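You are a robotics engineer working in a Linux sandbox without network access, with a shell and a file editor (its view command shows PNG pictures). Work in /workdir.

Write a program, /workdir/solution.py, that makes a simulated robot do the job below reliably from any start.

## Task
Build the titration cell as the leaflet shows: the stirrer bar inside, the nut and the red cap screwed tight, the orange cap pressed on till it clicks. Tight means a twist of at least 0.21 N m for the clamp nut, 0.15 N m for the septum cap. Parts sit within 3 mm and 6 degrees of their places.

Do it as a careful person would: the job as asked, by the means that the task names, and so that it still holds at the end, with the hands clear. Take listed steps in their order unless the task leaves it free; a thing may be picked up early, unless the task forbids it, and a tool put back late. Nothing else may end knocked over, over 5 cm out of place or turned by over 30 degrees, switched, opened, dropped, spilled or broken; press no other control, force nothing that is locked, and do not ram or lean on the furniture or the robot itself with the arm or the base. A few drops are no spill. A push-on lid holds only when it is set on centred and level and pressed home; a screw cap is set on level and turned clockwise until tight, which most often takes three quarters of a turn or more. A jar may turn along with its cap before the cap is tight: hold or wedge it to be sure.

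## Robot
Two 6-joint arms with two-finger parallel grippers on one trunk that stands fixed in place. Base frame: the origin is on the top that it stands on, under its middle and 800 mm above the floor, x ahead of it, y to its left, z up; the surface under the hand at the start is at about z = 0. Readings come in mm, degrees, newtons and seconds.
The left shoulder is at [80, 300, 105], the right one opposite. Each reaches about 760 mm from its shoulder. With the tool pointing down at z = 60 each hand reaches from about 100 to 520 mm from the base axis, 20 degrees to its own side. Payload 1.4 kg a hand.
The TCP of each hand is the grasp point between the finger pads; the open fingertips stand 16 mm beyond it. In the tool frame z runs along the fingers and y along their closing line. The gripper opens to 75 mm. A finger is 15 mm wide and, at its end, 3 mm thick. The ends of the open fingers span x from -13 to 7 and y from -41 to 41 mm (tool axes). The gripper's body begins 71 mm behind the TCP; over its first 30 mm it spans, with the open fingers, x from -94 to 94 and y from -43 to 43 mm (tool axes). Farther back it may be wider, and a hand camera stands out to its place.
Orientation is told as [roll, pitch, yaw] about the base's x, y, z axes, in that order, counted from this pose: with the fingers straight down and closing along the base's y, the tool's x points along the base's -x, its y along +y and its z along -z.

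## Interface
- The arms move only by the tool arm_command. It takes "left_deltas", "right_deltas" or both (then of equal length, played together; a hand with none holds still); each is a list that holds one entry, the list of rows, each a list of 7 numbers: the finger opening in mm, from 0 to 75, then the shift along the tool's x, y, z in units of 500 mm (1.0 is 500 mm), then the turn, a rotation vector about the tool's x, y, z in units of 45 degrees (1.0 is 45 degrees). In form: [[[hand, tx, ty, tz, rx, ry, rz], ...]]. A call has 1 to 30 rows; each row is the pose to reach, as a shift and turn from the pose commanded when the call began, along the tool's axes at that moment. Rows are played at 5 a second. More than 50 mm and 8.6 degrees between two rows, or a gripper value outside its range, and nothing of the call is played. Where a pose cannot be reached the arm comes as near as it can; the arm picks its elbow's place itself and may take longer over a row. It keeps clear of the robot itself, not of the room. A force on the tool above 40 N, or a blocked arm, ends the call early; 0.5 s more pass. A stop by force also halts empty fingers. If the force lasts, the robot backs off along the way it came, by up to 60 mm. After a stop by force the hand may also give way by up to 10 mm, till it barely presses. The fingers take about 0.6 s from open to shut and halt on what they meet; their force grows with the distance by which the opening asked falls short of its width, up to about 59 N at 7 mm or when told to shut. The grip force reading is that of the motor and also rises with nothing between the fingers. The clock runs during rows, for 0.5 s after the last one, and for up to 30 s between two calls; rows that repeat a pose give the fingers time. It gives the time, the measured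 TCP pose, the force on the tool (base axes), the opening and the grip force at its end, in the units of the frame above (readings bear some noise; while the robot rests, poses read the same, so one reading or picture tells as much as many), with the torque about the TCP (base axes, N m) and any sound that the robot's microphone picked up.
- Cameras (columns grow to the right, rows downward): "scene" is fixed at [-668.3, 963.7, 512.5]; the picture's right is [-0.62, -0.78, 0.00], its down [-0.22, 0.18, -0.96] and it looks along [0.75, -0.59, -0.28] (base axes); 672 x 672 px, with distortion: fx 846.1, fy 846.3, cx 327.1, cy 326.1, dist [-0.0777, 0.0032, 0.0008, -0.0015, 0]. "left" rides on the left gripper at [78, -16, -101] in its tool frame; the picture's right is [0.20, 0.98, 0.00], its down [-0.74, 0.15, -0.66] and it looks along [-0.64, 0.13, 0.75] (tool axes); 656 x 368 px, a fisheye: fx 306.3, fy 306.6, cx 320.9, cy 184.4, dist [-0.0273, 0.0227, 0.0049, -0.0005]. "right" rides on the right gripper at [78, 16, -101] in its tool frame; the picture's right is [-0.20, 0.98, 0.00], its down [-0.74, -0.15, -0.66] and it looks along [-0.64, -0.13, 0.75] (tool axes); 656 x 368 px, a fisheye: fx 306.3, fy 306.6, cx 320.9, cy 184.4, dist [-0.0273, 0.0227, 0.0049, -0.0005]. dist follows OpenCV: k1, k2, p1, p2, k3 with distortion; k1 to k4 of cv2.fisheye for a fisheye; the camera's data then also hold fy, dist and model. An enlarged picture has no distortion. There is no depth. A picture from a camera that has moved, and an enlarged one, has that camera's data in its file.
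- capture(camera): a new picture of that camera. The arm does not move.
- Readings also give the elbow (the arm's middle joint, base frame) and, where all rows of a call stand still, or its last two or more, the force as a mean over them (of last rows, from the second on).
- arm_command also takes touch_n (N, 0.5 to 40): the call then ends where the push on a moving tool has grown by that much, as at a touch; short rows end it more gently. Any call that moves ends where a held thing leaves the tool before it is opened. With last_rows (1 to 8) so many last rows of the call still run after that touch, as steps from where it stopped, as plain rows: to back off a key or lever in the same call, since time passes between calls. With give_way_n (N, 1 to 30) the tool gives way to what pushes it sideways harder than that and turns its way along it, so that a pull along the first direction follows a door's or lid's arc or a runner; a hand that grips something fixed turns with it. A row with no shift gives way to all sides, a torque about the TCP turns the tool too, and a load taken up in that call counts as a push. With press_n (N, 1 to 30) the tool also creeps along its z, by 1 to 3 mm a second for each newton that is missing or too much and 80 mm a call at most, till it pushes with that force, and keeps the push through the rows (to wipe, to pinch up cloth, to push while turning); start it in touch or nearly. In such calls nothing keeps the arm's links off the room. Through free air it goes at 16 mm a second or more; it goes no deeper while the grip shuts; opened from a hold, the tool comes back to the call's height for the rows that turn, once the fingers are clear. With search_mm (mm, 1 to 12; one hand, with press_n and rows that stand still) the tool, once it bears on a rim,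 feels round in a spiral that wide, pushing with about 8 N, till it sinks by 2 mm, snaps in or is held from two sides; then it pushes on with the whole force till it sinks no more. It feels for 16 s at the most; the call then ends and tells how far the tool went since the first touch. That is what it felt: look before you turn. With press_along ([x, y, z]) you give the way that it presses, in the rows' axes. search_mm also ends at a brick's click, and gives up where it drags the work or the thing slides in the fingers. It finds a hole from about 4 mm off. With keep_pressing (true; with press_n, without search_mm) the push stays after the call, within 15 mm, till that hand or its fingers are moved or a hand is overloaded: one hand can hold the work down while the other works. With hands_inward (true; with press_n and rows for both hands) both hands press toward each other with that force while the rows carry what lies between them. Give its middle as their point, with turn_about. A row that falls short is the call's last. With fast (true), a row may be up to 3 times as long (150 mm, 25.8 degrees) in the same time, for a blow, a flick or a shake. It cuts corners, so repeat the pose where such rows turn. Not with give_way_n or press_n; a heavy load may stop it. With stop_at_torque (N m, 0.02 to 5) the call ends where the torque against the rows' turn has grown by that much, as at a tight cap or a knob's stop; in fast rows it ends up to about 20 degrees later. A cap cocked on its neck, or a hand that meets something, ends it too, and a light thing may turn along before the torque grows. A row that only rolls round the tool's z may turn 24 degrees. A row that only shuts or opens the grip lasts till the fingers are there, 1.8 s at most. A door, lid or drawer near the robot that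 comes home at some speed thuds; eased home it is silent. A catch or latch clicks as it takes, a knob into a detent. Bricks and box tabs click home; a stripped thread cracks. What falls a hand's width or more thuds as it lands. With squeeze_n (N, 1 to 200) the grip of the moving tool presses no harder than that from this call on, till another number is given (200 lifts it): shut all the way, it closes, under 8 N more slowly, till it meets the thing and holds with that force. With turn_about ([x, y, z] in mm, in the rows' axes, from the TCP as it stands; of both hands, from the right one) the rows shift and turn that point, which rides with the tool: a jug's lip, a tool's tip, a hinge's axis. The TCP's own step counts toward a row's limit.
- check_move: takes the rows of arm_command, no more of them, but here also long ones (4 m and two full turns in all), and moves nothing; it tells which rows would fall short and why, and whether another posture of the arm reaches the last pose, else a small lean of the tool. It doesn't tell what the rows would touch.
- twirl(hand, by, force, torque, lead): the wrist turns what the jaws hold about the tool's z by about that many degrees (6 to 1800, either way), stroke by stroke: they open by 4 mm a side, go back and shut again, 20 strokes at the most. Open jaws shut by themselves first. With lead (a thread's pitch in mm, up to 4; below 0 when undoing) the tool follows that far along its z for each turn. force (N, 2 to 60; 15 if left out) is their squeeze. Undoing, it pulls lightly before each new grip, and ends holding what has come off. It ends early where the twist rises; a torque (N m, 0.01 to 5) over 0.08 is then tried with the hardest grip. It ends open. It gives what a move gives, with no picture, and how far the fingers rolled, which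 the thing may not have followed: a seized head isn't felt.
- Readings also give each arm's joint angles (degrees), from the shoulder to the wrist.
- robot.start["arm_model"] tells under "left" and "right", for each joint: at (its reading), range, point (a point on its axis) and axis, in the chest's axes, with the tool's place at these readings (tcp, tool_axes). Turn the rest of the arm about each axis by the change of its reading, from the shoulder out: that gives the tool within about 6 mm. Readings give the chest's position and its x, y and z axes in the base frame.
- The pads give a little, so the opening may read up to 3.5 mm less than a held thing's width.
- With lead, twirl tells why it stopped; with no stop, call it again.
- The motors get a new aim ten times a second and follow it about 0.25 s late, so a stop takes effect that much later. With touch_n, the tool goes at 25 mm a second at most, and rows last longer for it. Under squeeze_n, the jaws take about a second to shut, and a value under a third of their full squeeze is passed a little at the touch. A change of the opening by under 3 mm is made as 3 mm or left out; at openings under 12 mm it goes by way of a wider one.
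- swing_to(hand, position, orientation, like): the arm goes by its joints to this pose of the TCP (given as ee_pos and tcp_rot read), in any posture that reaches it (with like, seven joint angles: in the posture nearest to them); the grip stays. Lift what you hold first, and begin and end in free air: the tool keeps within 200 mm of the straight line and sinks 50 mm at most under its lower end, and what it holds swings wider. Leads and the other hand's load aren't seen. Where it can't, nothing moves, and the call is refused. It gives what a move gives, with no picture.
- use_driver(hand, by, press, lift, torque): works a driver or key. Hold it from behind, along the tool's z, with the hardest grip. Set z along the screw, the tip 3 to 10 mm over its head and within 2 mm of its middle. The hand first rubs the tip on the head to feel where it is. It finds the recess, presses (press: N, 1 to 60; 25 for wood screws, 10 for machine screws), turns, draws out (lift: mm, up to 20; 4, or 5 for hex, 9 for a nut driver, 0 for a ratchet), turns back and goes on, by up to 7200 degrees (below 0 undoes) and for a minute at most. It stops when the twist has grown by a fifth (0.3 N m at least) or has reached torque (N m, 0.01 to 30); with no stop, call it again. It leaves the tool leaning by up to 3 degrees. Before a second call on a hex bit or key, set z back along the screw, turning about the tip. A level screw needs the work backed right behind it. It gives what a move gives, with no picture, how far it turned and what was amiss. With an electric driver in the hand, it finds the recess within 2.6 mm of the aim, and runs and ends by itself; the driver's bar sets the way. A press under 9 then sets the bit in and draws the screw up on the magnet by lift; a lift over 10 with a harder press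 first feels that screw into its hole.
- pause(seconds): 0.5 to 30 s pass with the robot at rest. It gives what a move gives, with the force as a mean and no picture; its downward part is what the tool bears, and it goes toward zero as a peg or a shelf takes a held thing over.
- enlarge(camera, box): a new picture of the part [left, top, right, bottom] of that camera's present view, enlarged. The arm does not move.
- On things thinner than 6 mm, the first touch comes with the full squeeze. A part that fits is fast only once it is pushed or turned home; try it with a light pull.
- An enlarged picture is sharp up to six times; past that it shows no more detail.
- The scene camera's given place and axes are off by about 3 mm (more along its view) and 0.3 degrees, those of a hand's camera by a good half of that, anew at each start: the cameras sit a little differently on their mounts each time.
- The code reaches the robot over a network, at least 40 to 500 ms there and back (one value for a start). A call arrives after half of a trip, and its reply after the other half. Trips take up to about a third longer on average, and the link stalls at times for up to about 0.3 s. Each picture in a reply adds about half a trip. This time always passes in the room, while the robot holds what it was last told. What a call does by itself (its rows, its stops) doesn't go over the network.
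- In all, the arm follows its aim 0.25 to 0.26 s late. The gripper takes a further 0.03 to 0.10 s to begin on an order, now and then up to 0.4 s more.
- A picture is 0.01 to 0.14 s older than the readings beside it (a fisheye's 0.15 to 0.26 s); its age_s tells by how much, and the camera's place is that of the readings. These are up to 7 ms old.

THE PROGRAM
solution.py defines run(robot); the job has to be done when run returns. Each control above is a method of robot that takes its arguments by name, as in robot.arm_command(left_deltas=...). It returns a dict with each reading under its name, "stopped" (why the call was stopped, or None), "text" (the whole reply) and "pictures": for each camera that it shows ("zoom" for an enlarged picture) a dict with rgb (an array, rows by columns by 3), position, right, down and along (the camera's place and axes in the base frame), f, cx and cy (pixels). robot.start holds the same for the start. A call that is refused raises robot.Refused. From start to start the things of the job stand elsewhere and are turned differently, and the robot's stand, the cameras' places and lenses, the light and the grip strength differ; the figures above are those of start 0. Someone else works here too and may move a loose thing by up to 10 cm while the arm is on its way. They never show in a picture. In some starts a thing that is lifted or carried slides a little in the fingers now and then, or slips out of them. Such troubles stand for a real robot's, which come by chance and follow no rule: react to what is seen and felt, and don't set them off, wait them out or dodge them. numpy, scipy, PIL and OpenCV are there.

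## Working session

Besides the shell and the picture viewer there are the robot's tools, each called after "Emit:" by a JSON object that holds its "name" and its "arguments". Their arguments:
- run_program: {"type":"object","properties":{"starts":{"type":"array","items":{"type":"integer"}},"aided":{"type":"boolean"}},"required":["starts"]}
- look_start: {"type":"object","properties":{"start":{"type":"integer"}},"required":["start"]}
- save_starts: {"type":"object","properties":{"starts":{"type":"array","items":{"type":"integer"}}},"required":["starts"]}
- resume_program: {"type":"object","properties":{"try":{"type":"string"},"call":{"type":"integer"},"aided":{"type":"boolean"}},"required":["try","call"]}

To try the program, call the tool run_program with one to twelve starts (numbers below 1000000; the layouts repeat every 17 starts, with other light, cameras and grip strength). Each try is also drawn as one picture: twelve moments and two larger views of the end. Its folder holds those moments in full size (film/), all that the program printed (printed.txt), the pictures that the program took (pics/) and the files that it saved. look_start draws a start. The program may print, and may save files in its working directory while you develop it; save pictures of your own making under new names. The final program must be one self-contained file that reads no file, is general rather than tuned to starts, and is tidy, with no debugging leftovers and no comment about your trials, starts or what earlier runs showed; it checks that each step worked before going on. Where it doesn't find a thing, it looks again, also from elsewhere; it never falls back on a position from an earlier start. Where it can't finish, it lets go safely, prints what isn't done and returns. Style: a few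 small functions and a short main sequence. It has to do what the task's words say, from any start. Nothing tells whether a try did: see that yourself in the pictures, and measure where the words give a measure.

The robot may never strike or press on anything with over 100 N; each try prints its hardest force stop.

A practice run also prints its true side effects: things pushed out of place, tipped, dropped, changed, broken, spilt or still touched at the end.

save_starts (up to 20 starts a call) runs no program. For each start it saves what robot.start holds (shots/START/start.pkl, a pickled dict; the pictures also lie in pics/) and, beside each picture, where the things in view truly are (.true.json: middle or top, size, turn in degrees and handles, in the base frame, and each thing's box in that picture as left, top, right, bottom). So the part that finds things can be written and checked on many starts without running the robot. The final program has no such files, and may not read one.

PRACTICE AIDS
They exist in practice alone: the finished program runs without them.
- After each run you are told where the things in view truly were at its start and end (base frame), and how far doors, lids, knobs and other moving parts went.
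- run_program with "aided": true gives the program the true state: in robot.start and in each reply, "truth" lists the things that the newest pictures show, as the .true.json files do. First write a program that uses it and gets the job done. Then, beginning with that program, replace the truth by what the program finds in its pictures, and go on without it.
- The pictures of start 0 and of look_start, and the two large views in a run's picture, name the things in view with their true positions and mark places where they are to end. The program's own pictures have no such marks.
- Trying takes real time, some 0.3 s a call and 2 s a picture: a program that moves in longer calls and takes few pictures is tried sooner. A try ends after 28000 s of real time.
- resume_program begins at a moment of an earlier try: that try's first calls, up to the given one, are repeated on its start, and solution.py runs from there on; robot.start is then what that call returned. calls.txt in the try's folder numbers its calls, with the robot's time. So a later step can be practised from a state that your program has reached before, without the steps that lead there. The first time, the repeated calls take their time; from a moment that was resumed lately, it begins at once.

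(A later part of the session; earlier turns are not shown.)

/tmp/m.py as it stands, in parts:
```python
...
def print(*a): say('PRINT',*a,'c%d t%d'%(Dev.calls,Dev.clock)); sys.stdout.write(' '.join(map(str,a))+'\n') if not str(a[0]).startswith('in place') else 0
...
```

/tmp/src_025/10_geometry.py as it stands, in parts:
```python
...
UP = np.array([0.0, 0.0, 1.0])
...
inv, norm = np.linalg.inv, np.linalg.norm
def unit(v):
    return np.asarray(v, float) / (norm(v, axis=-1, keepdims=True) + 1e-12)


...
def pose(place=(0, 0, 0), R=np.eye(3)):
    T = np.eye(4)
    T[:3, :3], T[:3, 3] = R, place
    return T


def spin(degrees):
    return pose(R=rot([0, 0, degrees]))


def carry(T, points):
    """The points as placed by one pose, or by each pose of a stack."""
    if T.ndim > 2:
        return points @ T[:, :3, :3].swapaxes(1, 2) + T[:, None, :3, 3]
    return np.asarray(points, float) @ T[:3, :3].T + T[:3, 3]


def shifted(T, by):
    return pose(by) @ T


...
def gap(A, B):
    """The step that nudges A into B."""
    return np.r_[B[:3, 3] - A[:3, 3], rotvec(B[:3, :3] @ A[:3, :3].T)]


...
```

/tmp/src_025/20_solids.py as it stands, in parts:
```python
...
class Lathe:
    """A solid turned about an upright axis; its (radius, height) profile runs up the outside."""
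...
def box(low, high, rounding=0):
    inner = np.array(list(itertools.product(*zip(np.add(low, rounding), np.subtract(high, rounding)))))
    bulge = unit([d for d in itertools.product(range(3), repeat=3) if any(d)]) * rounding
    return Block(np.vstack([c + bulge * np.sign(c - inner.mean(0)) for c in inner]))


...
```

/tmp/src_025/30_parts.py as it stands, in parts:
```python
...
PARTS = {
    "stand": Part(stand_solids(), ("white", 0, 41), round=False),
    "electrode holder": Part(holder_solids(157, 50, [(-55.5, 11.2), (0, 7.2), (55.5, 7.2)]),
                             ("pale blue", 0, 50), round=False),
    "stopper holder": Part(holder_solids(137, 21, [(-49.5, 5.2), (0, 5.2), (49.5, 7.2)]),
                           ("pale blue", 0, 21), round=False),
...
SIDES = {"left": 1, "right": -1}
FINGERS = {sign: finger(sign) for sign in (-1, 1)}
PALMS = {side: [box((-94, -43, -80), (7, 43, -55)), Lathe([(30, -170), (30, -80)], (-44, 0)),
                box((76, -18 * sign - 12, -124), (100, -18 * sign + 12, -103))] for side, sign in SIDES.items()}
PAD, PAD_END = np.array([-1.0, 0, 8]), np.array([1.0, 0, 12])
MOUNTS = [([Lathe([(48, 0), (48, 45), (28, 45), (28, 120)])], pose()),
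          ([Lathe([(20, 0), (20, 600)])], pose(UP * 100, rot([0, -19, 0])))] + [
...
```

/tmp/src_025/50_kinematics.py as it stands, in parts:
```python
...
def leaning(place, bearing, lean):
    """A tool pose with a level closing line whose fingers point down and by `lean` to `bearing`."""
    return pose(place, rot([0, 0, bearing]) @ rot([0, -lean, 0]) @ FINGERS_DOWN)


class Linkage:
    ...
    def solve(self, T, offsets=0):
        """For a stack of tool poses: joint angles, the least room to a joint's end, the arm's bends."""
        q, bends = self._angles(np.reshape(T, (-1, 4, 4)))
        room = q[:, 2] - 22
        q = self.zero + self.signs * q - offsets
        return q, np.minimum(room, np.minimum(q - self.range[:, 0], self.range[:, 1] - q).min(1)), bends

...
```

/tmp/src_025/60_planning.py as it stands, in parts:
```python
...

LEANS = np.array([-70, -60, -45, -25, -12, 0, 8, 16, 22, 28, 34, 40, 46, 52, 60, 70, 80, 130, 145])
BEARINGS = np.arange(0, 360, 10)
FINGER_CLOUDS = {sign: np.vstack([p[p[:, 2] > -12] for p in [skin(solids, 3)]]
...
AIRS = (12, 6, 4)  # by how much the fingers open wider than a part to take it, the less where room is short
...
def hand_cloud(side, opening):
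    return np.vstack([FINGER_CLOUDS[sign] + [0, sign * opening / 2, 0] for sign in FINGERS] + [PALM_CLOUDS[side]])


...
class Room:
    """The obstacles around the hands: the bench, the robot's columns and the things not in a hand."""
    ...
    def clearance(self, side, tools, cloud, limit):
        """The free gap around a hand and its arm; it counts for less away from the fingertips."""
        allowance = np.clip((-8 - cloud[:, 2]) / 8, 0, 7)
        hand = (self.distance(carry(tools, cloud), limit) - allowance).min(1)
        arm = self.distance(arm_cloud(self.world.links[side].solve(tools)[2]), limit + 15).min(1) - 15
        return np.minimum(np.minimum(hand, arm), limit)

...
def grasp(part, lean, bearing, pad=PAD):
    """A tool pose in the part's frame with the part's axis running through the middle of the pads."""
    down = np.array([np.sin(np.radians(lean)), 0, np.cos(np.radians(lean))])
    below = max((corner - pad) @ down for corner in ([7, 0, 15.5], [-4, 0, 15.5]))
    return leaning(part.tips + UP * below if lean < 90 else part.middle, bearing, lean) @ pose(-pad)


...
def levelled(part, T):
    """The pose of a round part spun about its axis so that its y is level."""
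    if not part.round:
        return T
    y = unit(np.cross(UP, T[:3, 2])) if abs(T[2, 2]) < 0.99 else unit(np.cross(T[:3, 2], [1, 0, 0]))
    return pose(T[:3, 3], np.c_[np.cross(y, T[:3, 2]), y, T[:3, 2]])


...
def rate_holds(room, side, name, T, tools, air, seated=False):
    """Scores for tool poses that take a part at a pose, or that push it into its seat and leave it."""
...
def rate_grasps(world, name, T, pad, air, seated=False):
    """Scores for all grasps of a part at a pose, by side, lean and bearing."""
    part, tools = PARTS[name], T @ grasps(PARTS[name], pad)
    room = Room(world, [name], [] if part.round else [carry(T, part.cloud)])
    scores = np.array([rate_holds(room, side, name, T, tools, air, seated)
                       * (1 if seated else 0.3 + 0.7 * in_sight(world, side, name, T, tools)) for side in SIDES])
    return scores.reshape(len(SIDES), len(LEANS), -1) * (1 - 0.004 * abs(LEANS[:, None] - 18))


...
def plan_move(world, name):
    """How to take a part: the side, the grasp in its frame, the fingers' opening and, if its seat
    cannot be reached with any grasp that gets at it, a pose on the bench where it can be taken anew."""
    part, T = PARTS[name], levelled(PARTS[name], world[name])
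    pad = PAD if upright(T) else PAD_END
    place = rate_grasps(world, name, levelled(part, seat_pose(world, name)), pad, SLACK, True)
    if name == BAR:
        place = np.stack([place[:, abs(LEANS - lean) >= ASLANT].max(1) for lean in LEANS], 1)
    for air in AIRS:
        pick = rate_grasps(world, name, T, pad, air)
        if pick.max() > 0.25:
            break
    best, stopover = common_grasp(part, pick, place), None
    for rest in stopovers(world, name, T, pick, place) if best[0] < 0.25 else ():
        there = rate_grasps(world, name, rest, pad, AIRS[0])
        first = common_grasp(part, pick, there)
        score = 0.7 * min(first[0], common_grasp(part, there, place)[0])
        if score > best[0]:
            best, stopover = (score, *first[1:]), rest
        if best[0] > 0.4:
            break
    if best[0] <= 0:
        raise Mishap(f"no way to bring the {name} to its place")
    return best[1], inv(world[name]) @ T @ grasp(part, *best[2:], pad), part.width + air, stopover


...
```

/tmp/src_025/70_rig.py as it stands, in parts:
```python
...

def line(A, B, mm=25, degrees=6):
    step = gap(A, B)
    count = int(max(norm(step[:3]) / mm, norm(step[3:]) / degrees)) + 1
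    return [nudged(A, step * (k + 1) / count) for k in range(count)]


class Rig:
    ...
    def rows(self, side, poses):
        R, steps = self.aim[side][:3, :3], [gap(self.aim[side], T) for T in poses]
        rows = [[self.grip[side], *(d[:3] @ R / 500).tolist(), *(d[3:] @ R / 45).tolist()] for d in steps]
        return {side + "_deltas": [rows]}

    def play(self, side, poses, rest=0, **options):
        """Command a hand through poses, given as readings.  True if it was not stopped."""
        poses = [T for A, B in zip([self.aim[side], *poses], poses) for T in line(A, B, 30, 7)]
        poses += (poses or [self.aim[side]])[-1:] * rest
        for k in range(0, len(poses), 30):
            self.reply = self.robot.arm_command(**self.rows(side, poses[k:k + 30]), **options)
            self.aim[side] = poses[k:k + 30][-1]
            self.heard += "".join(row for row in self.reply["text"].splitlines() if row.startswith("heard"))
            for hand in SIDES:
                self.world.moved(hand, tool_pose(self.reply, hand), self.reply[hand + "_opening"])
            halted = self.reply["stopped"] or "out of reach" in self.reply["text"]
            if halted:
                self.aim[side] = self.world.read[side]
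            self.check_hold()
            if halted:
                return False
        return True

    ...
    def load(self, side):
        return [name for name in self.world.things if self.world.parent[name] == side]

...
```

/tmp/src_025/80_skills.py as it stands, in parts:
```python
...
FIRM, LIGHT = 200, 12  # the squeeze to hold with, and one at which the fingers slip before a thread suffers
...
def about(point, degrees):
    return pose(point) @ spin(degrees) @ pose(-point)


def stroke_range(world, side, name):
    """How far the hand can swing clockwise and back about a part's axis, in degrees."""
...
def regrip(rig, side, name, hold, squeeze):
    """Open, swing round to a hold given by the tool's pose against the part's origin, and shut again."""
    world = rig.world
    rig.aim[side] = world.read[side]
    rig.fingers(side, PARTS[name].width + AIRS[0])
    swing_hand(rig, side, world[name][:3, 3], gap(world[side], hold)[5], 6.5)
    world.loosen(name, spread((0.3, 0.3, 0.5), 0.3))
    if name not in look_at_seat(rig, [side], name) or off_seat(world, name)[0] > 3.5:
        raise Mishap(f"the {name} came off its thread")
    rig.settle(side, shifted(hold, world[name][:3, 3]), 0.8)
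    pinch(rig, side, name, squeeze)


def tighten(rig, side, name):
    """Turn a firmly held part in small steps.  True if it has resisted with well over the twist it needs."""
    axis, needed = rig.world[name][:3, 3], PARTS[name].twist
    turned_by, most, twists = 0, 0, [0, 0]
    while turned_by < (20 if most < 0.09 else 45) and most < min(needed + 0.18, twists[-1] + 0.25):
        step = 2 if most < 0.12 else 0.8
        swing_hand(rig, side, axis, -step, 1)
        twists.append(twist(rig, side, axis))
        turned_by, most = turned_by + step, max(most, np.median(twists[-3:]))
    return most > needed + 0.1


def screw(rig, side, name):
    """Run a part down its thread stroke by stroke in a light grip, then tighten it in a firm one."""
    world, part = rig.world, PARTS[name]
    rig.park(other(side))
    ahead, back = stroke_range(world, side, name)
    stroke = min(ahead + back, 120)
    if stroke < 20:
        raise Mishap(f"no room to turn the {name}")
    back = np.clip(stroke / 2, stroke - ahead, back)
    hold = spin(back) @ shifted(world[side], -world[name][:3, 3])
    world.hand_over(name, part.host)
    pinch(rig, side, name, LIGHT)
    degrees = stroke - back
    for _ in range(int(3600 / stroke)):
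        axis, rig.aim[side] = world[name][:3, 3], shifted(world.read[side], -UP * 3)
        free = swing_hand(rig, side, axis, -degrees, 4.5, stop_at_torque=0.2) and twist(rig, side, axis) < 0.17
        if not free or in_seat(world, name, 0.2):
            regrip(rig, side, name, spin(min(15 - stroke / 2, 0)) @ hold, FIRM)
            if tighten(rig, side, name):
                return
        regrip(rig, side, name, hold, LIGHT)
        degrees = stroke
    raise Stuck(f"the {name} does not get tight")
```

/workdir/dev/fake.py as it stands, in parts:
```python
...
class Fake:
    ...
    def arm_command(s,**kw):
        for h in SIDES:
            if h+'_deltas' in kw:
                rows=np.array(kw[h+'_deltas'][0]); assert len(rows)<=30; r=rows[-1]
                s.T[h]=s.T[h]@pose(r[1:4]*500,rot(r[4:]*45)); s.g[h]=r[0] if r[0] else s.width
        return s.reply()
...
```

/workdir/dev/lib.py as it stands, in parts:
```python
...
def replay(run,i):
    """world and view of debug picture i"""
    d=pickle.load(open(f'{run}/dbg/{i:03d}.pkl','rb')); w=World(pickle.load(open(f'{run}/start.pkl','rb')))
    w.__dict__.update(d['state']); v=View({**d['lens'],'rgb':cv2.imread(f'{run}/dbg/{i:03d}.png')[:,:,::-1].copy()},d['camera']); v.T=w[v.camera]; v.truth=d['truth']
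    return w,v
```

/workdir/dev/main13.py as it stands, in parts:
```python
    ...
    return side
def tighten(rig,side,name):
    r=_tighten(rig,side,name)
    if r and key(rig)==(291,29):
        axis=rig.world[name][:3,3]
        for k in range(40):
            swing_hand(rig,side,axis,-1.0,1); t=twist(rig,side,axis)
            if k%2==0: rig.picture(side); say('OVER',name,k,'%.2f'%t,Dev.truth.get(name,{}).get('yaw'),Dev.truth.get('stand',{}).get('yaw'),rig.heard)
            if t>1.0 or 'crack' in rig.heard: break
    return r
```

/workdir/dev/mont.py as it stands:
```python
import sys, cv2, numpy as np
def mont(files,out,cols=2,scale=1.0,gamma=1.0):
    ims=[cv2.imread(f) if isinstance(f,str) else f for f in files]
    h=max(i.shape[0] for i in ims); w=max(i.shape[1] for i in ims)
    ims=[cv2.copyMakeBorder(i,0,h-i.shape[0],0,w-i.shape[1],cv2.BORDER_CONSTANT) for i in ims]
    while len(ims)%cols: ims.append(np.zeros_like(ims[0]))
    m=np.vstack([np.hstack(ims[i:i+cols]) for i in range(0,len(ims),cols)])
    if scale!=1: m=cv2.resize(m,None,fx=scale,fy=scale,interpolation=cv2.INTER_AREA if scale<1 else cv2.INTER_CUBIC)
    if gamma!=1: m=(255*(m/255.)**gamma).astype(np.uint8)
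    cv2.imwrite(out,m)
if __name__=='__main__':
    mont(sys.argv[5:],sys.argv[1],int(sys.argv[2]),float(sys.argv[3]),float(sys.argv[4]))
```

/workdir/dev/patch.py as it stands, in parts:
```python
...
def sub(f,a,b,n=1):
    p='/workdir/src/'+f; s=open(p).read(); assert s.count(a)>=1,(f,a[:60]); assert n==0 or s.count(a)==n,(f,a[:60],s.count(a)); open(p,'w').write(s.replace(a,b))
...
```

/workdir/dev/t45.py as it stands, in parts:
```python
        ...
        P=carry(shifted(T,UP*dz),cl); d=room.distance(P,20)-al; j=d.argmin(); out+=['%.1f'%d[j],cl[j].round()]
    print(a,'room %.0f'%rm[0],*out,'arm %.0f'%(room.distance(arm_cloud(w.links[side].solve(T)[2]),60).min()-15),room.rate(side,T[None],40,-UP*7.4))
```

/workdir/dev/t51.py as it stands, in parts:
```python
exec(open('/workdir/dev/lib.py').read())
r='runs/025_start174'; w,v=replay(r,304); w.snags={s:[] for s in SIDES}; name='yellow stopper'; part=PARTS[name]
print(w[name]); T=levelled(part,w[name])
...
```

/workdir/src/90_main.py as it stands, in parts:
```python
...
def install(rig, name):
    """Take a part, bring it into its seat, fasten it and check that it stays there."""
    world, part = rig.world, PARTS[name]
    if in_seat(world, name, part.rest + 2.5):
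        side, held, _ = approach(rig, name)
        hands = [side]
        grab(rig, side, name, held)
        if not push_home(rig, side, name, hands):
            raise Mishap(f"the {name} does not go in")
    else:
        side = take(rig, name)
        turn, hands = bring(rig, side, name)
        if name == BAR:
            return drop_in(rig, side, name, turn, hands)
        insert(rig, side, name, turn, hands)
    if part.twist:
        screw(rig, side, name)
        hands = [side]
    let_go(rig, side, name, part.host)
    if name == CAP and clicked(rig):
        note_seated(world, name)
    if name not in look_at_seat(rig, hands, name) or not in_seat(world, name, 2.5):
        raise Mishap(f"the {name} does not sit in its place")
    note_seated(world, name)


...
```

```bash
cd /workdir && cat > dev/t52.py <<'E'
exec(open('/workdir/dev/lib.py').read())
r='runs/025_start174'; w,v=replay(r,304); w.snags={s:[] for s in SIDES}; name='yellow stopper'; part=PARTS[name]
T=levelled(part,w[name]); room=Room(w,[name])
for side in SIDES:
  for lean in list(range(-130,-49,10))+list(range(50,131,10)):
    for b in range(0,360,10):
      for yaw in (0,-15,15,-30,30):
        tool=T@leaning(np.array([0,0,23.]),b,lean)@pose(-PAD_END); c=carry(T,[0,0,23]); tool=about(c,yaw)@tool
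        if tool[2,2]>-.5: continue
        sc=rate_holds(room,side,name,T,tool[None],12 if yaw==0 else 20)[0] 
        sc=max(sc,rate_holds(room,side,name,T,tool[None],6)[0] if yaw==0 else 0)
        if sc>0:
            q,_,bends=w.links[side].solve(tool)
            print(side,lean,b,yaw,'%.2f'%sc,q[0].round(),'z',tool[:3,2].round(2),'cam',carry(tool,[88,16,-112]).round(),'d %.0f'%norm(carry(tool,[88,16,-112])[:2]-(60,-300)))
E
python3 dev/t52.py | sort -k5 -r | head -40
```

```text
right -70 180 -30 1.00 [ 26. -38. 153.  53. 105.  49.] z [ 0.3  -0.14 -0.94] cam [  79. -188.   98.] d 113
right -90 190 0 1.00 [ 26. -12. 141.  56.  99.  21.] z [ 0.   -0.17 -0.98] cam [  96. -225.  130.] d 83
right -70 180 -15 1.00 [ 24. -40. 154.  50. 101.  32.] z [ 0.32 -0.06 -0.94] cam [  66. -218.   98.] d 82
right -100 190 0 1.00 [ 22.  -2. 135.  60.  96.  19.] z [-0.17 -0.19 -0.97] cam [ 119. -221.  143.] d 99
right -80 180 -15 1.00 [ 17. -29. 149.  52.  94.  27.] z [ 0.16 -0.03 -0.99] cam [  83. -221.  118.] d 82
right -80 180 -30 1.00 [ 16. -29. 149.  53.  96.  40.] z [ 0.14 -0.07 -0.99] cam [  95. -196.  118.] d 110
right -100 180 0 1.00 [ 15.  -4. 136.  59.  88.   9.] z [-0.19 -0.02 -0.98] cam [ 121. -244.  147.] d 82
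right -90 180 -15 1.00 [ 12. -17. 143.  55.  90.  22.] z [-0.01  0.   -1.  ] cam [ 103. -224.  135.] d 87
right -90 180 -30 1.00 [  9. -19. 144.  55.  90.  33.] z [-0.01  0.01 -1.  ] cam [ 113. -204.  135.] d 110
right -100 180 -15 1.00 [  9.  -6. 138.  58.  87.  19.] z [-0.19  0.03 -0.98] cam [ 126. -228.  147.] d 97
right -100 180 -30 1.00 [  4.  -8. 139.  58.  85.  28.] z [-0.17  0.08 -0.98] cam [ 134. -214.  147.] d 114
right -90 200 0 0.92 [ 34.  -7. 138.  59. 107.  30.] z [ 0.02 -0.34 -0.94] cam [  94. -205.  122.] d 101
right -60 180 -30 0.84 [ 39. -44. 156.  54. 116.  61.] z [ 0.44 -0.2  -0.87] cam [  67. -183.   75.] d 117
right -60 180 -15 0.84 [ 35. -51. 158.  51. 110.  41.] z [ 0.48 -0.08 -0.87] cam [  52. -216.   75.] d 85
right -60 180 15 0.84 [ 20. -58. 160.  49.  90.  -0.] z [ 0.46  0.17 -0.87] cam [  51. -287.   75.] d 16
right -60 180 30 0.84 [ 12. -56. 160.  49.  79. -21.] z [ 0.4   0.28 -0.87] cam [  63. -320.   75.] d 20
right -110 170 0 0.80 [  7.   7. 131.  63.  80.  -2.] z [-0.37  0.13 -0.92] cam [ 148. -268.  157.] d 94
right -80 200 0 0.55 [ 39. -16. 144.  55. 112.  33.] z [ 0.19 -0.32 -0.93] cam [  74. -213.  106.] d 88
right -90 190 -15 0.52 [ 21. -11. 140.  57.  98.  31.] z [-0.04 -0.17 -0.98] cam [ 106. -203.  130.] d 107
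right -90 190 -30 0.52 [ 17. -11. 140.  59.  97.  42.] z [-0.09 -0.15 -0.98] cam [ 122. -185.  130.] d 131
right -90 170 -30 0.52 [ -1. -24. 148.  52.  81.  24.] z [ 0.06  0.16 -0.98] cam [ 104. -224.  135.] d 88
right -100 190 15 0.33 [ 28.  -3. 136.  59.  98.  10.] z [-0.12 -0.23 -0.97] cam [ 112. -239.  143.] d 80
right -100 170 -30 0.33 [ -4. -11. 143.  55.  77.  19.] z [-0.1   0.23 -0.97] cam [ 124. -236.  148.] d 91
right -80 190 -15 0.32 [ 27. -21. 145.  54. 103.  36.] z [ 0.13 -0.2  -0.97] cam [  86. -203.  113.] d 101
right -80 190 -30 0.32 [ 24. -19. 144.  57. 103.  48.] z [ 0.07 -0.22 -0.97] cam [ 103. -179.  113.] d 128
right -80 170 -30 0.32 [  5. -36. 153.  51.  86.  31.] z [ 0.22  0.09 -0.97] cam [  87. -213.  119.] d 91
right -110 160 0 0.26 [  1.   8. 131.  64.  73. -11.] z [-0.38  0.29 -0.88] cam [ 150. -293.  153.] d 90
right -100 170 -15 0.23 [  1.  -8. 140.  57.  78.   9.] z [-0.16  0.2  -0.97] cam [ 122. -252.  148.] d 78
right -110 170 -30 0.17 [ -6.   1. 137.  60.  74.  15.] z [-0.25  0.3  -0.92] cam [ 146. -248.  157.] d 101
right -110 170 -15 0.17 [  0.   4. 134.  62.  77.   6.] z [-0.32  0.22 -0.92] cam [ 146. -258.  157.] d 96
right -70 200 0 0.16 [ 46. -25. 149.  53. 117.  37.] z [ 0.36 -0.29 -0.89] cam [  58. -221.   87.] d 79
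right -50 180 -30 0.14 [ 56. -44. 158.  58. 129.  78.] z [ 0.57 -0.26 -0.78] cam [  59. -179.   51.] d 121
right -70 190 -15 0.12 [ 35. -30. 150.  53. 110.  42.] z [ 0.3  -0.22 -0.93] cam [  68. -203.   94.] d 97
right -70 190 -30 0.12 [ 33. -26. 148.  56. 111.  56.] z [ 0.23 -0.29 -0.93] cam [  85. -175.   94.] d 128
right -70 170 -30 0.12 [ 14. -49. 157.  51.  94.  40.] z [ 0.37  0.01 -0.93] cam [  73. -202.   99.] d 98
right 90 10 -30 0.08 [  43.  -25.  148.   66.   93. -112.] z [-0.09 -0.15 -0.98] cam [ 267. -287.  133.] d 208
right -100 190 -15 0.06 [ 17.  -2. 135.  61.  94.  28.] z [-0.21 -0.14 -0.97] cam [ 130. -205.  143.] d 118
```

```bash
cd /workdir && for s in 172 176 179 181; do echo "== $s"; grep -E '^==|^plan|^range|^hands|tighten' runs/025_start$s/log.txt | sed -E 's/off seat.*//; s/stop None//' | tr '\n' ' ' | sed 's/==/\n/g' | cut -c1-220; done; grep -B22 'tighten True' runs/025_start179/log.txt | grep -E 'turn|tighten' | cut -c1-60 | tr '\n' ' ' | sed 's/  */ /g; s/True \[[^t]*//g' | cut -c1-1500
```

```text
== 172

 stirrer bar c192 plan left lean 8  air 12 hands ['right', 'left'] 
 lid c257 plan left lean 22  air 12 hands ['right', 'left'] 
 clamp nut c325 plan left lean 16  air 12 hands ['right', 'left'] range [55, 75]   tighten False c558    tighten True c594  
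 septum c597 plan left lean 22  air 12 hands ['right', 'left'] 
 red cap c664 plan left lean 22  air 12 hands ['right', 'left'] range [70, 70]   tighten True c784  
 yellow stopper c787 plan left lean 52  air 12 hands ['right', 'left'] 
 blue electrode c858 plan left lean 40  air 12 hands ['right', 'left'] 
 green electrode c927 plan left lean 40  air 12 hands ['right', 'left'] 
 drying tube c1010 plan left lean 40  air 12 hands ['right', 'left'] 
 orange cap c1085 plan left lean 34  air 12 hands ['right', 'left'] 
== 176

 stirrer bar c208 plan right lean 8  air 12 hands ['left', 'right'] 
 lid c267 plan left lean 28  air 12 hands ['right', 'left'] 
 clamp nut c342 plan right lean 16  air 12 hands ['left', 'right'] range [60, 80]   tighten True c582  
 septum c585 plan right lean 22  air 12 hands ['left', 'right'] 
 red cap c658 plan left lean 28  air 12 hands ['right', 'left'] range [55, 45]   tighten True c798  
 yellow stopper c801 plan right lean 22  air 12 hands ['left', 'right'] 
 blue electrode c873 plan right lean 34  air 12 hands ['left', 'right'] 
 green electrode c941 plan right lean 16 stop (array([140., -20.,   0.]), array([0., 0., 1.])) air 12 plan left lean 46  air 12 hands ['right', 'left'] 
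 drying tube c1052 plan right lean 34  air 12 hands ['left', 'right'] 
 orange cap c1127 plan right lean 34  air 12 hands ['left', 'right'] 
== 179

 stirrer bar c212 plan right lean 8  air 12 hands ['left', 'right'] 
 lid c269 plan left lean 40  air 12 hands ['right', 'left'] 
 clamp nut c345 plan right lean 25  air 6 hands ['left', 'right'] range [0, 20]   tighten False c1106    tighten False c1127    tighten False c1151    tighten False c1176    tighten False c1199    tighten False c1225    
 septum c1297 plan right lean 22  air 12 hands ['left', 'right'] 
 red cap c1365 plan left lean 40  air 12 hands ['right', 'left'] range [45, 45]   tighten True c1523  
 yellow stopper c1526 plan right lean 28  air 12 hands ['left', 'right'] 
 blue electrode c1600 plan right lean 34  air 12 hands ['left', 'right'] 
 green electrode c1667 plan right lean 34  air 12 hands ['left', 'right'] 
 drying tube c1738 plan right lean 28  air 12 hands ['left', 'right'] 
 orange cap c1801 plan right lean 34  air 12 hands ['left', 'right'] 
== 181

 stirrer bar c219 plan right lean 8  air 12 hands ['left', 'right'] 
 lid c269 plan right lean 28  air 12 hands ['left', 'right'] 
 clamp nut c343 plan right lean 22  air 12 hands ['left', 'right'] range [80, 95]   tighten False c549    tighten True c574  
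 septum c577 plan right lean 16  air 12 
 septum c623 plan right lean 70  air 12 
 septum c712 plan right lean 60  air 6 hands ['left', 'right'] 
 red cap c790 plan right lean 22  air 12 hands ['left', 'right'] range [65, 70]   tighten True c906  
 yellow stopper c909 plan left lean 28  air 12 hands ['right', 'left'] 
 blue electrode c988 plan right lean 34  air 12 hands ['left', 'right'] 
 green electrode c1059 plan right lean 40  air 12 hands ['left', 'right'] 
 drying tube c1140 plan right lean 28  air 12 hands ['left', 'right'] 
 orange cap c1211 plan left lean 34  air 12 hands ['right', 'left'] 
 turn -0.8 did -0.8 tw 0.26 turn -0.8 did -0.8 tw 0.31 turn -0.8 did -0.8 tw 0.34 turn -0.8 did -0.7 tw 0.29 turn -0.8 did -0.8 tw 0.30 turn -0.8 did -0.6 tw 0.35 turn -0.8 did -0.8 tw 0.29 turn -0.8 did -0.6 tw 0.24 turn -0.8 did -1.2 tw 0.30 turn -0.8 did -0.8 tw 0.29 turn -0.8 did -0.7 tw 0.26 turn -0.8 did -1.0 tw 0.28 turn -0.8 did -0.1 tw 0.24 turn -0.8 did -0.3 tw 0.23 turn -0.8 did 0.0 tw 0.18 turn -0.8 did -0.1 tw 0.23 turn -0.8 did -0.1 tw 0.22 turn -0.8 did -0.3 tw 0.11 turn -0.8 did -0.0 tw 0.15 turn -0.8 did -0.2 tw 0.07 turn -0.8 did -0.1 tw 0.13 turn -0.8 did -0.1 tw 0.06 tighten True c1294 off seat [ 0.9 -0.4 -0.7] tilt 3.3 lag turn -90.0 did -89.3 tw 0.05 turn -90.0 did -50.8 tw 0.03 False [0.8, -0.5, 0.2] 11.1 turn -2.0 did -0.2 tw 0.15 turn -2.0 did -2.1 tw 0.09 turn -2.0 did -2.0 tw 0.08 turn -2.0 did -2.1 tw 0.09 turn -2.0 did -1.4 tw 0.13 turn -2.0 did -2.4 tw 0.11 turn -2.0 did -1.8 tw 0.16 turn -0.8 did -0.7 tw 0.23 turn -0.8 did -0.1 tw 0.30 turn -0.8 did -0.3 tw 0.40 turn -0.8 did -0.6 tw 0.40 tighten True c1523 off seat [-0.2 -0. 0.3] tilt 0.3 lag 
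```

```bash
cd /workdir && L=runs/025_start179/log.txt; awk '/^== clamp nut/,/^== septum/' $L | grep -vE '^  p[0-9]' | cut -c1-175 | head -14; awk '/^== clamp nut/,/^== septum/' $L | grep -E 'turn|regrip|tighten' | awk '/turn/{printf "%s/%s ", $4, $6} /regrip/{s=$0; sub(/.*off seat/,"",s); sub(/lag.*/,"",s); printf "R%s ", s} /tighten/{print "\n",$1,$2,$3}' | sed 's/  */ /g' | awk '{n=length($0); print (n>700)? "..." substr($0,n-700):$0}'; python3 - <<'E'
import pickle,glob
out=[]
for f in sorted(glob.glob('/workdir/runs/025_start179/dbg/*.pkl')):
    d=pickle.load(open(f,'rb')); t=d['truth'].get('clamp nut')
    if t and 400<d['call']<1310: out.append('%d:%d'%(d['call'],t['yaw']))
print(*out[-30:])
E
```

```text
== clamp nut c345
plan right lean 25 stop None air 6
held [-6.2 -0.  19.7] [ 0.4 -0.  -0.9] 26.1
hands ['left', 'right']
  align c404 off seat [-1.1 -0.2 10.8] tilt 0.3 lag [ 0.6  0.3  0.1 -0.  -0.2  0. ] F [-0.5, 0.4, -0.6] [-0.03, -0.01, -0.03] q4 68 g 26.1
  lower c407 off seat [-0.5  0.7  7.2] tilt 0.4 lag [ 0.1 -0.4 -3.2 -0.4  0.2  0.2] F [0.3, 0.9, 0.1] [-0.04, 0.1, 0.04] q4 66 g 26.1
  push_home True c409 off seat [ 0.2 -0.2  7.3] tilt 0.6 lag [ 0.1 -0.4 -3.2 -0.4  0.2  0.2] F [0.3, 0.9, 0.1] [-0.04, 0.1, 0.04] q4 66 g 26.1
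range [0, 20]
  regrip c420 off seat [ 0.4 -0.5  7.3] tilt 0.5 lag [ 0.4  0.5 -0.1 -0.  -0.  -0.2] F [-2.3, -0.1, -0.4] [-0.04, -0.06, 0.0] q4 80 g 27.3
  turn -20.0 did -19.3 tw 0.02 True [1.5, 0.2, 1.2] 12.7
  regrip c426 off seat [ 0.4 -0.5  7.3] tilt 0.5 lag [-0.1  0.1  0.   0.   0.   0. ] F [-2.0, 0.5, 0.8] [-0.01, -0.05, -0.02] q4 80 g 27.3
  turn -20.0 did -18.8 tw -0.01 True [0.7, 0.3, 1.2] 11.2
  regrip c431 off seat [ 0.4 -0.6  7.2] tilt 0.5 lag [-0.2 -0.2 -0.3 -0.1  0.1 -0.4] F [-1.1, -1.5, -0.1] [-0.01, -0.01, 0.0] q4 80 g 27.0
  turn -20.0 did -18.9 tw 0.01 True [0.7, -0.9, 1.1] 8.6
...6 R [ 0.9 -1.1 1.1] tilt 2.2 -18.8/0.09 R [ 0.8 -1.1 1.1] tilt 2.4 -19.2/0.05 R [ 0.9 -1.1 1. ] tilt 2.4 -19.3/0.04 R [ 0.8 -0.9 0.9] tilt 2.5 -18.9/0.03 R [ 0.8 -0.8 0.9] tilt 2.3 -19.2/0.04 R [ 0.8 -0.7 0.9] tilt 2.1 -19.2/0.05 R [ 0.7 -0.6 0.9] tilt 1.9 -18.9/-0.01 R [ 0.7 -0.6 0.8] tilt 1.7 -18.9/0.05 R [ 0.6 -0.6 0.7] tilt 1.6 -18.9/0.07 R [ 0.6 -0.6 0.6] tilt 1.6 -19.0/0.04 R [ 0.6 -0.7 0.6] tilt 1.6 -19.5/0.04 R [ 0.7 -0.7 0.5] tilt 1.7 -18.7/0.05 R [ 0.6 -0.7 0.4] tilt 1.7 -19.2/0.03 R [ 0.7 -0.7 0.3] tilt 1.9 -19.2/0.01 R [ 0.8 -0.6 0.2] tilt 2.0 -18.9/0.05 R [ 0.8 -0.6 0.1] tilt 2.1 -1.5/0.00 -2.0/0.02 -1.9/-0.01 -2.2/0.06 -1.6/0.02 -1.7/0.02 -2.2/0.04 -1.7/0.04 -1.7/0.01 -2.4/0.03 
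 tighten False c1106
R [ 0.8 -0.6 -0. ] tilt 2.2 -18.9/0.09 R [ 0.8 -0.6 -0.1] tilt 2.2 -0.7/0.06 -1.9/0.09 -1.9/0.02 -1.9/0.01 -2.2/-0.02 -2.1/0.04 -2.1/0.02 -1.7/0.03 -1.8/0.02 -2.5/0.05 
 tighten False c1127
R [ 0.7 -0.6 -0.1] tilt 2.3 -18.9/0.00 R [ 0.7 -0.6 -0.2] tilt 2.3 -0.9/0.03 -2.0/0.03 -2.1/0.05 -1.8/0.09 -1.8/0.03 -2.1/0.02 -2.2/-0.00 -1.8/0.00 -1.9/0.05 -2.0/0.05 
 tighten False c1151
R [ 0.7 -0.6 -0.3] tilt 2.5 -19.3/0.08 R [ 0.9 -0.5 -0.3] tilt 2.6 -1.0/0.06 -1.1/0.12 -2.9/0.06 -2.1/0.07 -1.5/0.05 -2.0/0.06 -2.0/0.06 -2.1/0.07 -2.0/0.04 -2.4/0.04 
 tighten False c1176
R [ 0.9 -0.5 -0.4] tilt 2.6 -19.4/0.08 R [ 0.9 -0.5 -0.4] tilt 2.7 -1.5/0.04 -1.7/0.02 -1.9/0.05 -2.2/0.05 -2.0/0.01 -2.2/0.03 -1.9/-0.01 -1.9/0.01 -1.8/0.05 -2.3/0.03 
 tighten False c1199
R [ 0.9 -0.3 -0.4] tilt 2.5 -19.4/0.06 R [ 0.9 -0.3 -0.5] tilt 2.7 -1.4/0.04 -1.7/0.06 -2.3/0.03 -1.7/0.04 -2.2/0.03 -1.8/0.06 -1.6/0.03 -2.3/0.05 -1.9/0.03 -1.8/0.02 
 tighten False c1225
R [ 0.9 -0.3 -0.5] tilt 2.9 -19.2/0.09 R [ 0.9 -0.4 -0.6] tilt 3.1 -0.9/0.05 -2.1/0.03 -1.9/0.05 -2.0/0.07 -1.9/0.06 -2.2/0.02 -1.8/0.01 -2.4/0.04 -1.5/0.06 -2.4/0.04 
 tighten False c1247
R [ 0.9 -0.4 -0.7] tilt 3.2 -19.3/0.09 R [ 0.9 -0.4 -0.7] tilt 3.3 -0.7/0.08 -1.6/0.05 -2.5/0.12 -1.7/0.11 -1.9/0.14 -1.0/0.19 -0.0/0.21 -0.9/0.23 -0.9/0.19 -0.2/0.19 -0.8/0.26 -0.7/0.25 -1.0/0.26 -0.7/0.31 -0.9/0.25 -0.7/0.30 -0.8/0.26 -0.8/0.31 -0.8/0.34 -0.7/0.29 -0.8/0.30 -0.6/0.35 -0.8/0.29 -0.6/0.24 -1.2/0.30 -0.8/0.29 -0.7/0.26 -1.0/0.28 -0.1/0.24 -0.3/0.23 0.0/0.18 -0.1/0.23 -0.1/0.22 -0.3/0.11 -0.0/0.15 -0.2/0.07 -0.1/0.13 -0.1/0.06 
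 tighten True c1294
992:131 1002:112 1012:93 1019:74 1025:55 1030:36 1036:18 1041:-1 1046:-20 1051:-38 1059:-57 1067:-75 1074:-94 1084:-114 1090:-133 1109:-151 1115:-170 1130:172 1135:154 1154:134 1164:116 1179:95 1185:76 1202:57 1209:37 1228:19 1236:1 1250:-19 1255:-31 1297:-50
```

```bash
cd /workdir && for s in 172 176 181; do L=runs/025_start$s/log.txt; for p in 'clamp nut/,/^== septum' 'red cap/,/^== yellow'; do awk "/^== $p/" $L | grep -E '  turn|tighten' | awk '/turn/{printf "%s/%s ", $4, $6} /tighten/{print $1,$2}' | tail -1 | awk '{n=length($0); print (n>200)? "..." substr($0,n-200):$0}'; done; done; cat > dev/t53.py <<'E'
exec(open('/workdir/dev/lib.py').read())
import re
r='runs/025_start179'
ids={pickle.load(open(f,'rb'))['call']:int(f[-7:-4]) for f in sorted(glob.glob(r+'/dbg/1[2-4]*.pkl'))}
i=[ids[c] for c in ids if 405<c<410][-1]; w,v=replay(r,i); w.snags={s:[] for s in SIDES}; side='right'; name='clamp nut'; part=PARTS[name]
print(i,w.parent[name],stroke_range(w,side,name)); axis=w[name][:3,3]; room=Room(w,[name]); L=w.links[side]
for a in range(-90,91,10):
    T=about(axis,a)@w[side]; q,rm,_=L.solve(T)
    print(a,q[0].round(),'room %.0f'%rm[0],'clear open %.1f shut %.1f'%tuple(room.clearance(side,shifted(T,-UP*7.3)[None],hand_cloud(side,o),20)[0] for o in (40,27)),'up %.1f'%room.clearance(side,T[None],hand_cloud(side,40),20)[0])
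print(w.local[name], carry(inv(w['lid']),carry(w[side],[[7,20,15.5],[7,-20,15.5]])))
E
python3 dev/t53.py
```

```text
...0.3/0.15 -1.6/0.21 -0.8/0.27 -1.0/0.21 -0.7/0.22 -1.2/0.18 -0.6/0.13 -1.0/0.23 -0.4/0.16 -0.8/0.25 -0.6/0.25 -0.5/0.30 -0.8/0.28 -0.9/0.29 -0.7/0.28 -0.7/0.36 -0.7/0.34 -0.3/0.42 -1.1/0.41 tighten True
-59.6/0.08 -119.7/0.07 -120.1/0.09 -119.6/0.06 -119.6/0.05 -119.3/0.03 -69.3/-0.06 -0.3/0.23 -1.0/0.24 -1.0/0.30 -0.7/0.26 -0.7/0.36 -0.6/0.34 tighten True
...2/0.05 -119.6/0.07 -119.5/0.02 -119.8/0.02 -119.7/0.01 -119.3/0.01 -98.2/-0.05 -0.2/0.12 -1.7/0.25 -1.6/0.29 -0.7/0.29 -0.5/0.30 -0.9/0.43 -0.5/0.38 -0.7/0.36 -0.7/0.38 -0.8/0.41 -0.7/0.45 tighten True
-54.2/0.04 -99.6/0.07 -99.6/0.06 -99.8/0.03 -99.5/0.09 -99.8/0.02 -99.6/0.06 -74.0/-0.05 -0.6/0.21 -1.9/0.24 -0.7/0.23 -0.5/0.29 -0.7/0.29 -1.2/0.24 -0.3/0.27 -0.8/0.33 -0.6/0.40 tighten True
-119.3/0.12 -0.0/0.22 -1.8/0.28 -0.3/0.29 -0.8/0.25 -1.0/0.29 -0.7/0.31 -0.8/0.31 -0.6/0.35 -0.9/0.34 -0.6/0.32 -1.1/0.48 -0.6/0.38 -0.4/0.46 tighten True
-59.6/0.05 -119.5/0.03 -119.8/0.03 -119.6/0.01 -119.5/0.03 -119.8/0.01 -76.9/0.02 -0.6/0.24 -1.5/0.29 -1.3/0.25 -0.3/0.33 -0.5/0.52 tighten True
146 right [0, 20]
-90 [  38.   -3.  110.   55.  108. -136.] room -18 clear open -3.5 shut -3.6 up -3.7
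-80 [  34.   -6.  114.   51.  104. -149.] room -31 clear open 1.7 shut -0.4 up 6.7
-70 [  31.   -9.  116.   49.   99. -162.] room -44 clear open -3.8 shut -3.6 up -3.4
-60 [  26.  -10.  117.   48.   93. -175.] room -57 clear open -3.3 shut -3.7 up -3.1
-50 [ 22. -10. 117.  48.  86. 172.] room -54 clear open -2.6 shut -0.7 up 2.4
-40 [ 18.  -9. 116.  49.  80. 159.] room -41 clear open -0.9 shut 1.0 up 4.3
-30 [ 14.  -6. 113.  52.  75. 146.] room -28 clear open 2.0 shut 2.0 up 7.0
-20 [ 11.  -2. 109.  56.  71. 134.] room -16 clear open 1.0 shut 1.6 up 8.0
-10 [  9.   3. 104.  60.  68. 121.] room -3 clear open 1.0 shut 4.0 up 7.4
0 [  7.   8.  98.  66.  66. 109.] room 9 clear open 4.0 shut 4.0 up 8.6
10 [ 7. 14. 91. 72. 65. 97.] room 16 clear open 3.9 shut 4.0 up 11.2
20 [ 7. 20. 83. 79. 65. 86.] room 9 clear open 3.9 shut 4.0 up 11.2
30 [ 7. 26. 74. 86. 65. 75.] room 2 clear open 3.9 shut 4.0 up 11.2
40 [ 8. 32. 65. 93. 67. 65.] room -5 clear open 3.9 shut 4.0 up 11.2
50 [  9.  39.  55. 100.  68.  56.] room -12 clear open 3.9 shut 3.9 up 11.2
60 [ 11.  46.  42. 109.  71.  47.] room -21 clear open 3.9 shut 4.0 up 11.2
70 [ 13.  58.  20. 121.  73.  39.] room -33 clear open 4.0 shut 4.0 up 11.3
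80 [ 15.  62.  14. 126.  76.  32.] room -38 clear open 4.0 shut 4.0 up 11.2
90 [ 17.  63.  14. 127.  79.  24.] room -39 clear open 4.0 shut 4.0 up 11.3
[[ 0.16  0.89  0.44 -5.65]
 [ 0.98 -0.17  0.   -0.03]
 [ 0.08  0.43 -0.9  18.79]
 [ 0.    0.    0.    1.  ]] [[ -6.69  87.62  36.47]
 [-13.92  48.28  36.4 ]]
```

```bash
cd /workdir && python3 - <<'E'
exec(open('/workdir/dev/patch.py').read())
sub('70_rig.py','''        R, steps = self.aim[side][:3, :3], [gap(self.aim[side], T) for T in poses]
        rows = [[self.grip[side], *(d[:3] @ R / 500).tolist(), *(d[3:] @ R / 45).tolist()] for d in steps]
        return {side + "_deltas": [rows]}
''','''        """Poses as the rows of a call, with turns that run on past 180 degrees."""
        R, rows, turn = self.aim[side][:3, :3], [], np.zeros(3)
        for T in poses:
            step = gap(self.aim[side], T)
            turn = min(step[3:], step[3:] - 360 * unit(step[3:]), key=lambda way: norm(way - turn))
            rows.append([self.grip[side], *(step[:3] @ R / 500).tolist(), *(turn @ R / 45).tolist()])
        return {side + "_deltas": [rows]}
''')
sub('70_rig.py','''        for k in range(0, len(poses), 30):
            self.reply = self.robot.arm_command(**self.rows(side, poses[k:k + 30]), **options)
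            self.aim[side] = poses[k:k + 30][-1]
''','''        size = 30 if all(norm(gap(self.aim[side], T)[3:]) < 175 for T in poses) and len(poses) <= 30 else 25
        for k in range(0, len(poses), size):
            self.reply = self.robot.arm_command(**self.rows(side, poses[k:k + size]), **options)
            self.aim[side] = poses[k:k + size][-1]
''')
E
grep -n "swing_hand(rig, side, axis, -degrees" src/80_skills.py
```

```text
343:        free = swing_hand(rig, side, axis, -degrees, 4.5, stop_at_torque=0.2) and twist(rig, side, axis) < 0.17
```

```bash
cd /workdir && python3 - <<'E'
exec(open('/workdir/dev/patch.py').read())
sub('70_rig.py','''        size = 30 if all(norm(gap(self.aim[side], T)[3:]) < 175 for T in poses) and len(poses) <= 30 else 25
        for k in range(0, len(poses), size):
            self.reply = self.robot.arm_command(**self.rows(side, poses[k:k + size]), **options)
            self.aim[side] = poses[k:k + size][-1]
''','''        for k in range(0, len(poses), 30):
            self.reply = self.robot.arm_command(**self.rows(side, poses[k:k + 30]), **options)
            self.aim[side] = poses[k:k + 30][-1]
''')
sub('70_rig.py','line(A, B, 30, 7)','line(A, B, 30, 5.9)')
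sub('70_rig.py','def line(A, B, mm=25, degrees=6):','def line(A, B, mm, degrees=5):')
sub('80_skills.py','gap(world[side], hold)[5], 6.5)','gap(world[side], hold)[5], 5.5)')
sub('60_planning.py','''LEANS = np.array([-70, -60, -45, -25, -12, 0, 8, 16, 22, 28, 34, 40, 46, 52, 60, 70, 80, 130, 145])
''','''LEANS = np.array([-110, -100, -85, -70, -60, -45, -25, -12, 0, 8, 16, 22, 28, 34, 40, 46, 52, 60, 70, 80,
                  95, 110, 130, 145])  # angles between the fingers and a part's axis
''')
sub('60_planning.py','if lean < 90 else part.middle','if lean < 120 else part.middle')
sub('60_planning.py','''    return scores.reshape(len(SIDES), len(LEANS), -1) * (1 - 0.004 * abs(LEANS[:, None] - 18))
''','''    ease = (1 - 0.004 * abs(LEANS - 18)) * (abs(LEANS) <= (80 if seated else 180))
    return scores.reshape(len(SIDES), len(LEANS), -1) * ease[:, None]
''')
sub('60_planning.py','''    for air in AIRS:
        pick = rate_grasps(world, name, T, pad, air)
''','''    if part.twist:
        place = 0.2 * place + 0.8 * np.min([np.roll(place, k, 2) for k in range(-2, 3)], 0)
    for air in AIRS:
        pick = rate_grasps(world, name, T, pad, air)
''')
sub('30_parts.py','''PALMS = {side: [box((-94, -43, -80), (7, 43, -55)), Lathe([(30, -170), (30, -80)], (-44, 0)),
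                box((76, -18 * sign - 12, -124), (100, -18 * sign + 12, -103))] for side, sign in SIDES.items()}
''','''PALMS = {side: [box((-94, -43, -80), (7, 43, -55)), Lathe([(30, -170), (30, -80)], (-44, 0)),
                box((76, -18 * sign - 12, -124), (100, -18 * sign + 12, -103)),
                box((7, -18 * sign - 5, -120), (76, -18 * sign + 5, -110))] for side, sign in SIDES.items()}
''')
sub('80_skills.py','''def tighten(rig, side, name):''','''def tighten(rig, side, name, room):''')
sub('80_skills.py','''    while turned_by < (20 if most < 0.09 else 45) and most''','''    while turned_by < (20 if most < 0.09 else room) and most''')
sub('80_skills.py','''            regrip(rig, side, name, spin(min(15 - stroke / 2, 0)) @ hold, FIRM)
            if tighten(rig, side, name):
''','''            regrip(rig, side, name, spin(min(15 - stroke / 2, 0)) @ hold, FIRM)
            if tighten(rig, side, name, min(stroke, 15 + stroke / 2, 45)):
''')
E
grep -n 'line(' src/*.py | grep -v outline; sed -i 's/def tighten(rig,side,name):/def tighten(rig,side,name,room):/; s/_tighten(rig,side,name)/_tighten(rig,side,name,room)/' dev/main13.py; cat dev/t35.py
python3 - <<'E'
import cv2
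im=cv2.imread('/workdir/runs/025_start174/pics/000_scene.png'); cv2.imwrite('/tmp/a.png',cv2.hconcat([cv2.resize(im[90:250,320:480],(480,480),interpolation=cv2.INTER_CUBIC),cv2.resize(im[270:430,120:280],(480,480),interpolation=cv2.INTER_CUBIC)]))
E
```

```text
src/70_rig.py:5:def line(A, B, mm, degrees=5):
src/70_rig.py:31:        poses = [T for A, B in zip([self.aim[side], *poses], poses) for T in line(A, B, 30, 5.9)]
src/70_rig.py:60:        return self.play(side, line(self.aim[side], shifted(self.aim[side], by), mm), rest=1)
src/70_rig.py:70:            if not self.play(side, line(read, nudged(read, error * (0.8 if k else 1)), 10, 3), rest=2):
exec(open('/workdir/dev/lib.py').read())
def staged(s,name):
    w=true_world(s)
    for n in STEPS[:STEPS.index(name)]:
        if n=='stirrer bar': w.forget(n)
        else: w.put(n,pose(PARTS[n].seat),spread(1,1),PARTS[n].host)
    return w
_cg=common_grasp; scores=[]
def common_grasp(*a): r=_cg(*a); scores.append(r[0]); return r
def watch(w,side,name,held):
    class R:
        world=w; grip={}
        def travel(s,*a): return True
    for h in SIDES: w.read[h]=w.links[h].forward(w.links[h].raised(40,-70))[0]
    w.read[side]=shifted(w[name]@held,UP*40); w.put(name,inv(held),spread(1,1),side); w.opening[side]=PARTS[name].width
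    turn=holding_turn(w,side,name,seat_pose(w,name),True)
    return '' if post_watcher(R(),side,name,over_seat(w,name,turn,4)) else '!W'
def chain(w,name):
    out=''
    for k in range(4):
        scores.clear()
        try: side,held,op,stop=plan_move(w,name)
        except Mishap: return out+'FAIL'
        out+='%s%d'%(side[0],angle(held[:3,2],-UP))+('a%d'%(op-PARTS[name].width) if op-PARTS[name].width<12 else '')
        if stop is None: return out+('(%.2f)'%scores[0] if scores[0]<.45 else '')+watch(w,side,name,held)
        out+='*' if upright(stop) else '_'; w.put(name,stop,spread(1,1))
    return out+'LOOP'
if __name__=='__main__':
    for s in map(int,sys.argv[1:]): print(s,*(chain(staged(s,n),n) for n in STEPS),flush=True)
```

View /tmp/a.png

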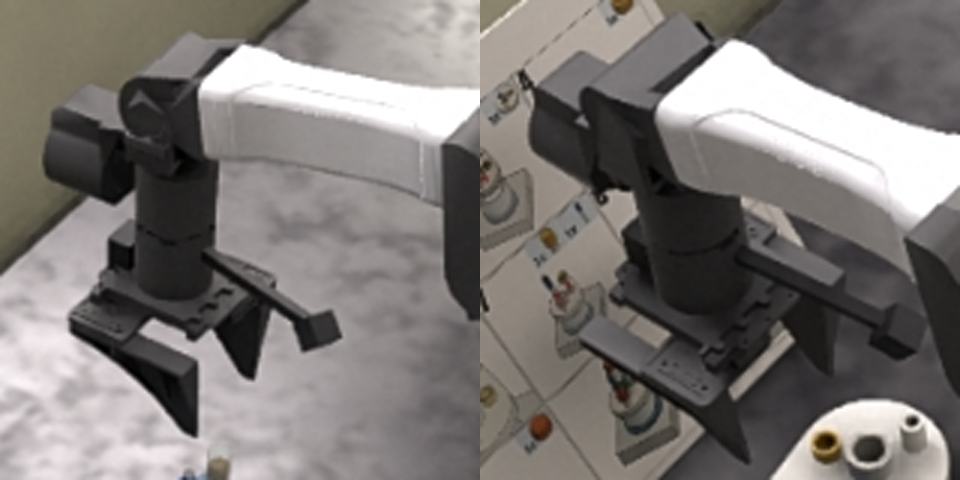

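```bash
cd /workdir && sed -i 's/box((7, -18 \* sign - 5, -120)/box((-14, -18 * sign - 5, -120)/' src/30_parts.py && (OMP_NUM_THREADS=1 python3 dev/t35.py 4 9 14 15 0 1 2 3 5 > /tmp/p1.txt 2>&1 & OMP_NUM_THREADS=1 python3 dev/t35.py 10 11 6 7 8 12 13 16 > /tmp/p2.txt 2>&1; wait); cat /tmp/p1.txt /tmp/p2.txt
```

```text
4 r7 l22 l21 r21 r21 r95_r59 r33 r59 r33 l33
9 r7 l40 r27a6 r15 l39 r21 r33 r33 r27 r33
14 l39 l28 l27 l27 l33 r0*l21 l33 l59(0.42) l33 l33
15 r7 r21 r15 r27 l39 r27 r33 r39 r39 r45(0.13)
0 r7 r52 l21 r27 l21 r21 r33 l33 r33 l33
1 r7 l34 l15 r21 l21 r27 r33 r39 r27 l33
2 l7 l21 l15 l15 l21 r45 l39 l39 l39 l33
3 r7 r22 r15 l51a6 r33 r27 r33 r39 r33 r33
5 r7 l34 r21 r15 r21 l27 r33 r33 r27 l33
10 r7 r22 l21 r24 l33 r21 r33 r39 r33 r33
11 r7 l34(0.29) r15 r21 r21 l27 r33 r39 r33 l33
6 r7 l22 r15 r21 l27 r21 r33 r15*l39 r27 r33
7 r7 l21 l21 r27 l21 l21 l45 l45 r39 l33
8 r7 r34 l33 r27 l27 l24(0.36) r33 l39 r33 r33
12 l33 l27 l15 r39 l21 r27 r33 r33 r33 l33
13 r7 r21 l21 r15 r21 r21 r33 r39 r27 r33
16 r7 l21 l21 l21 l21 r33 r33 r33 r33 l33
```

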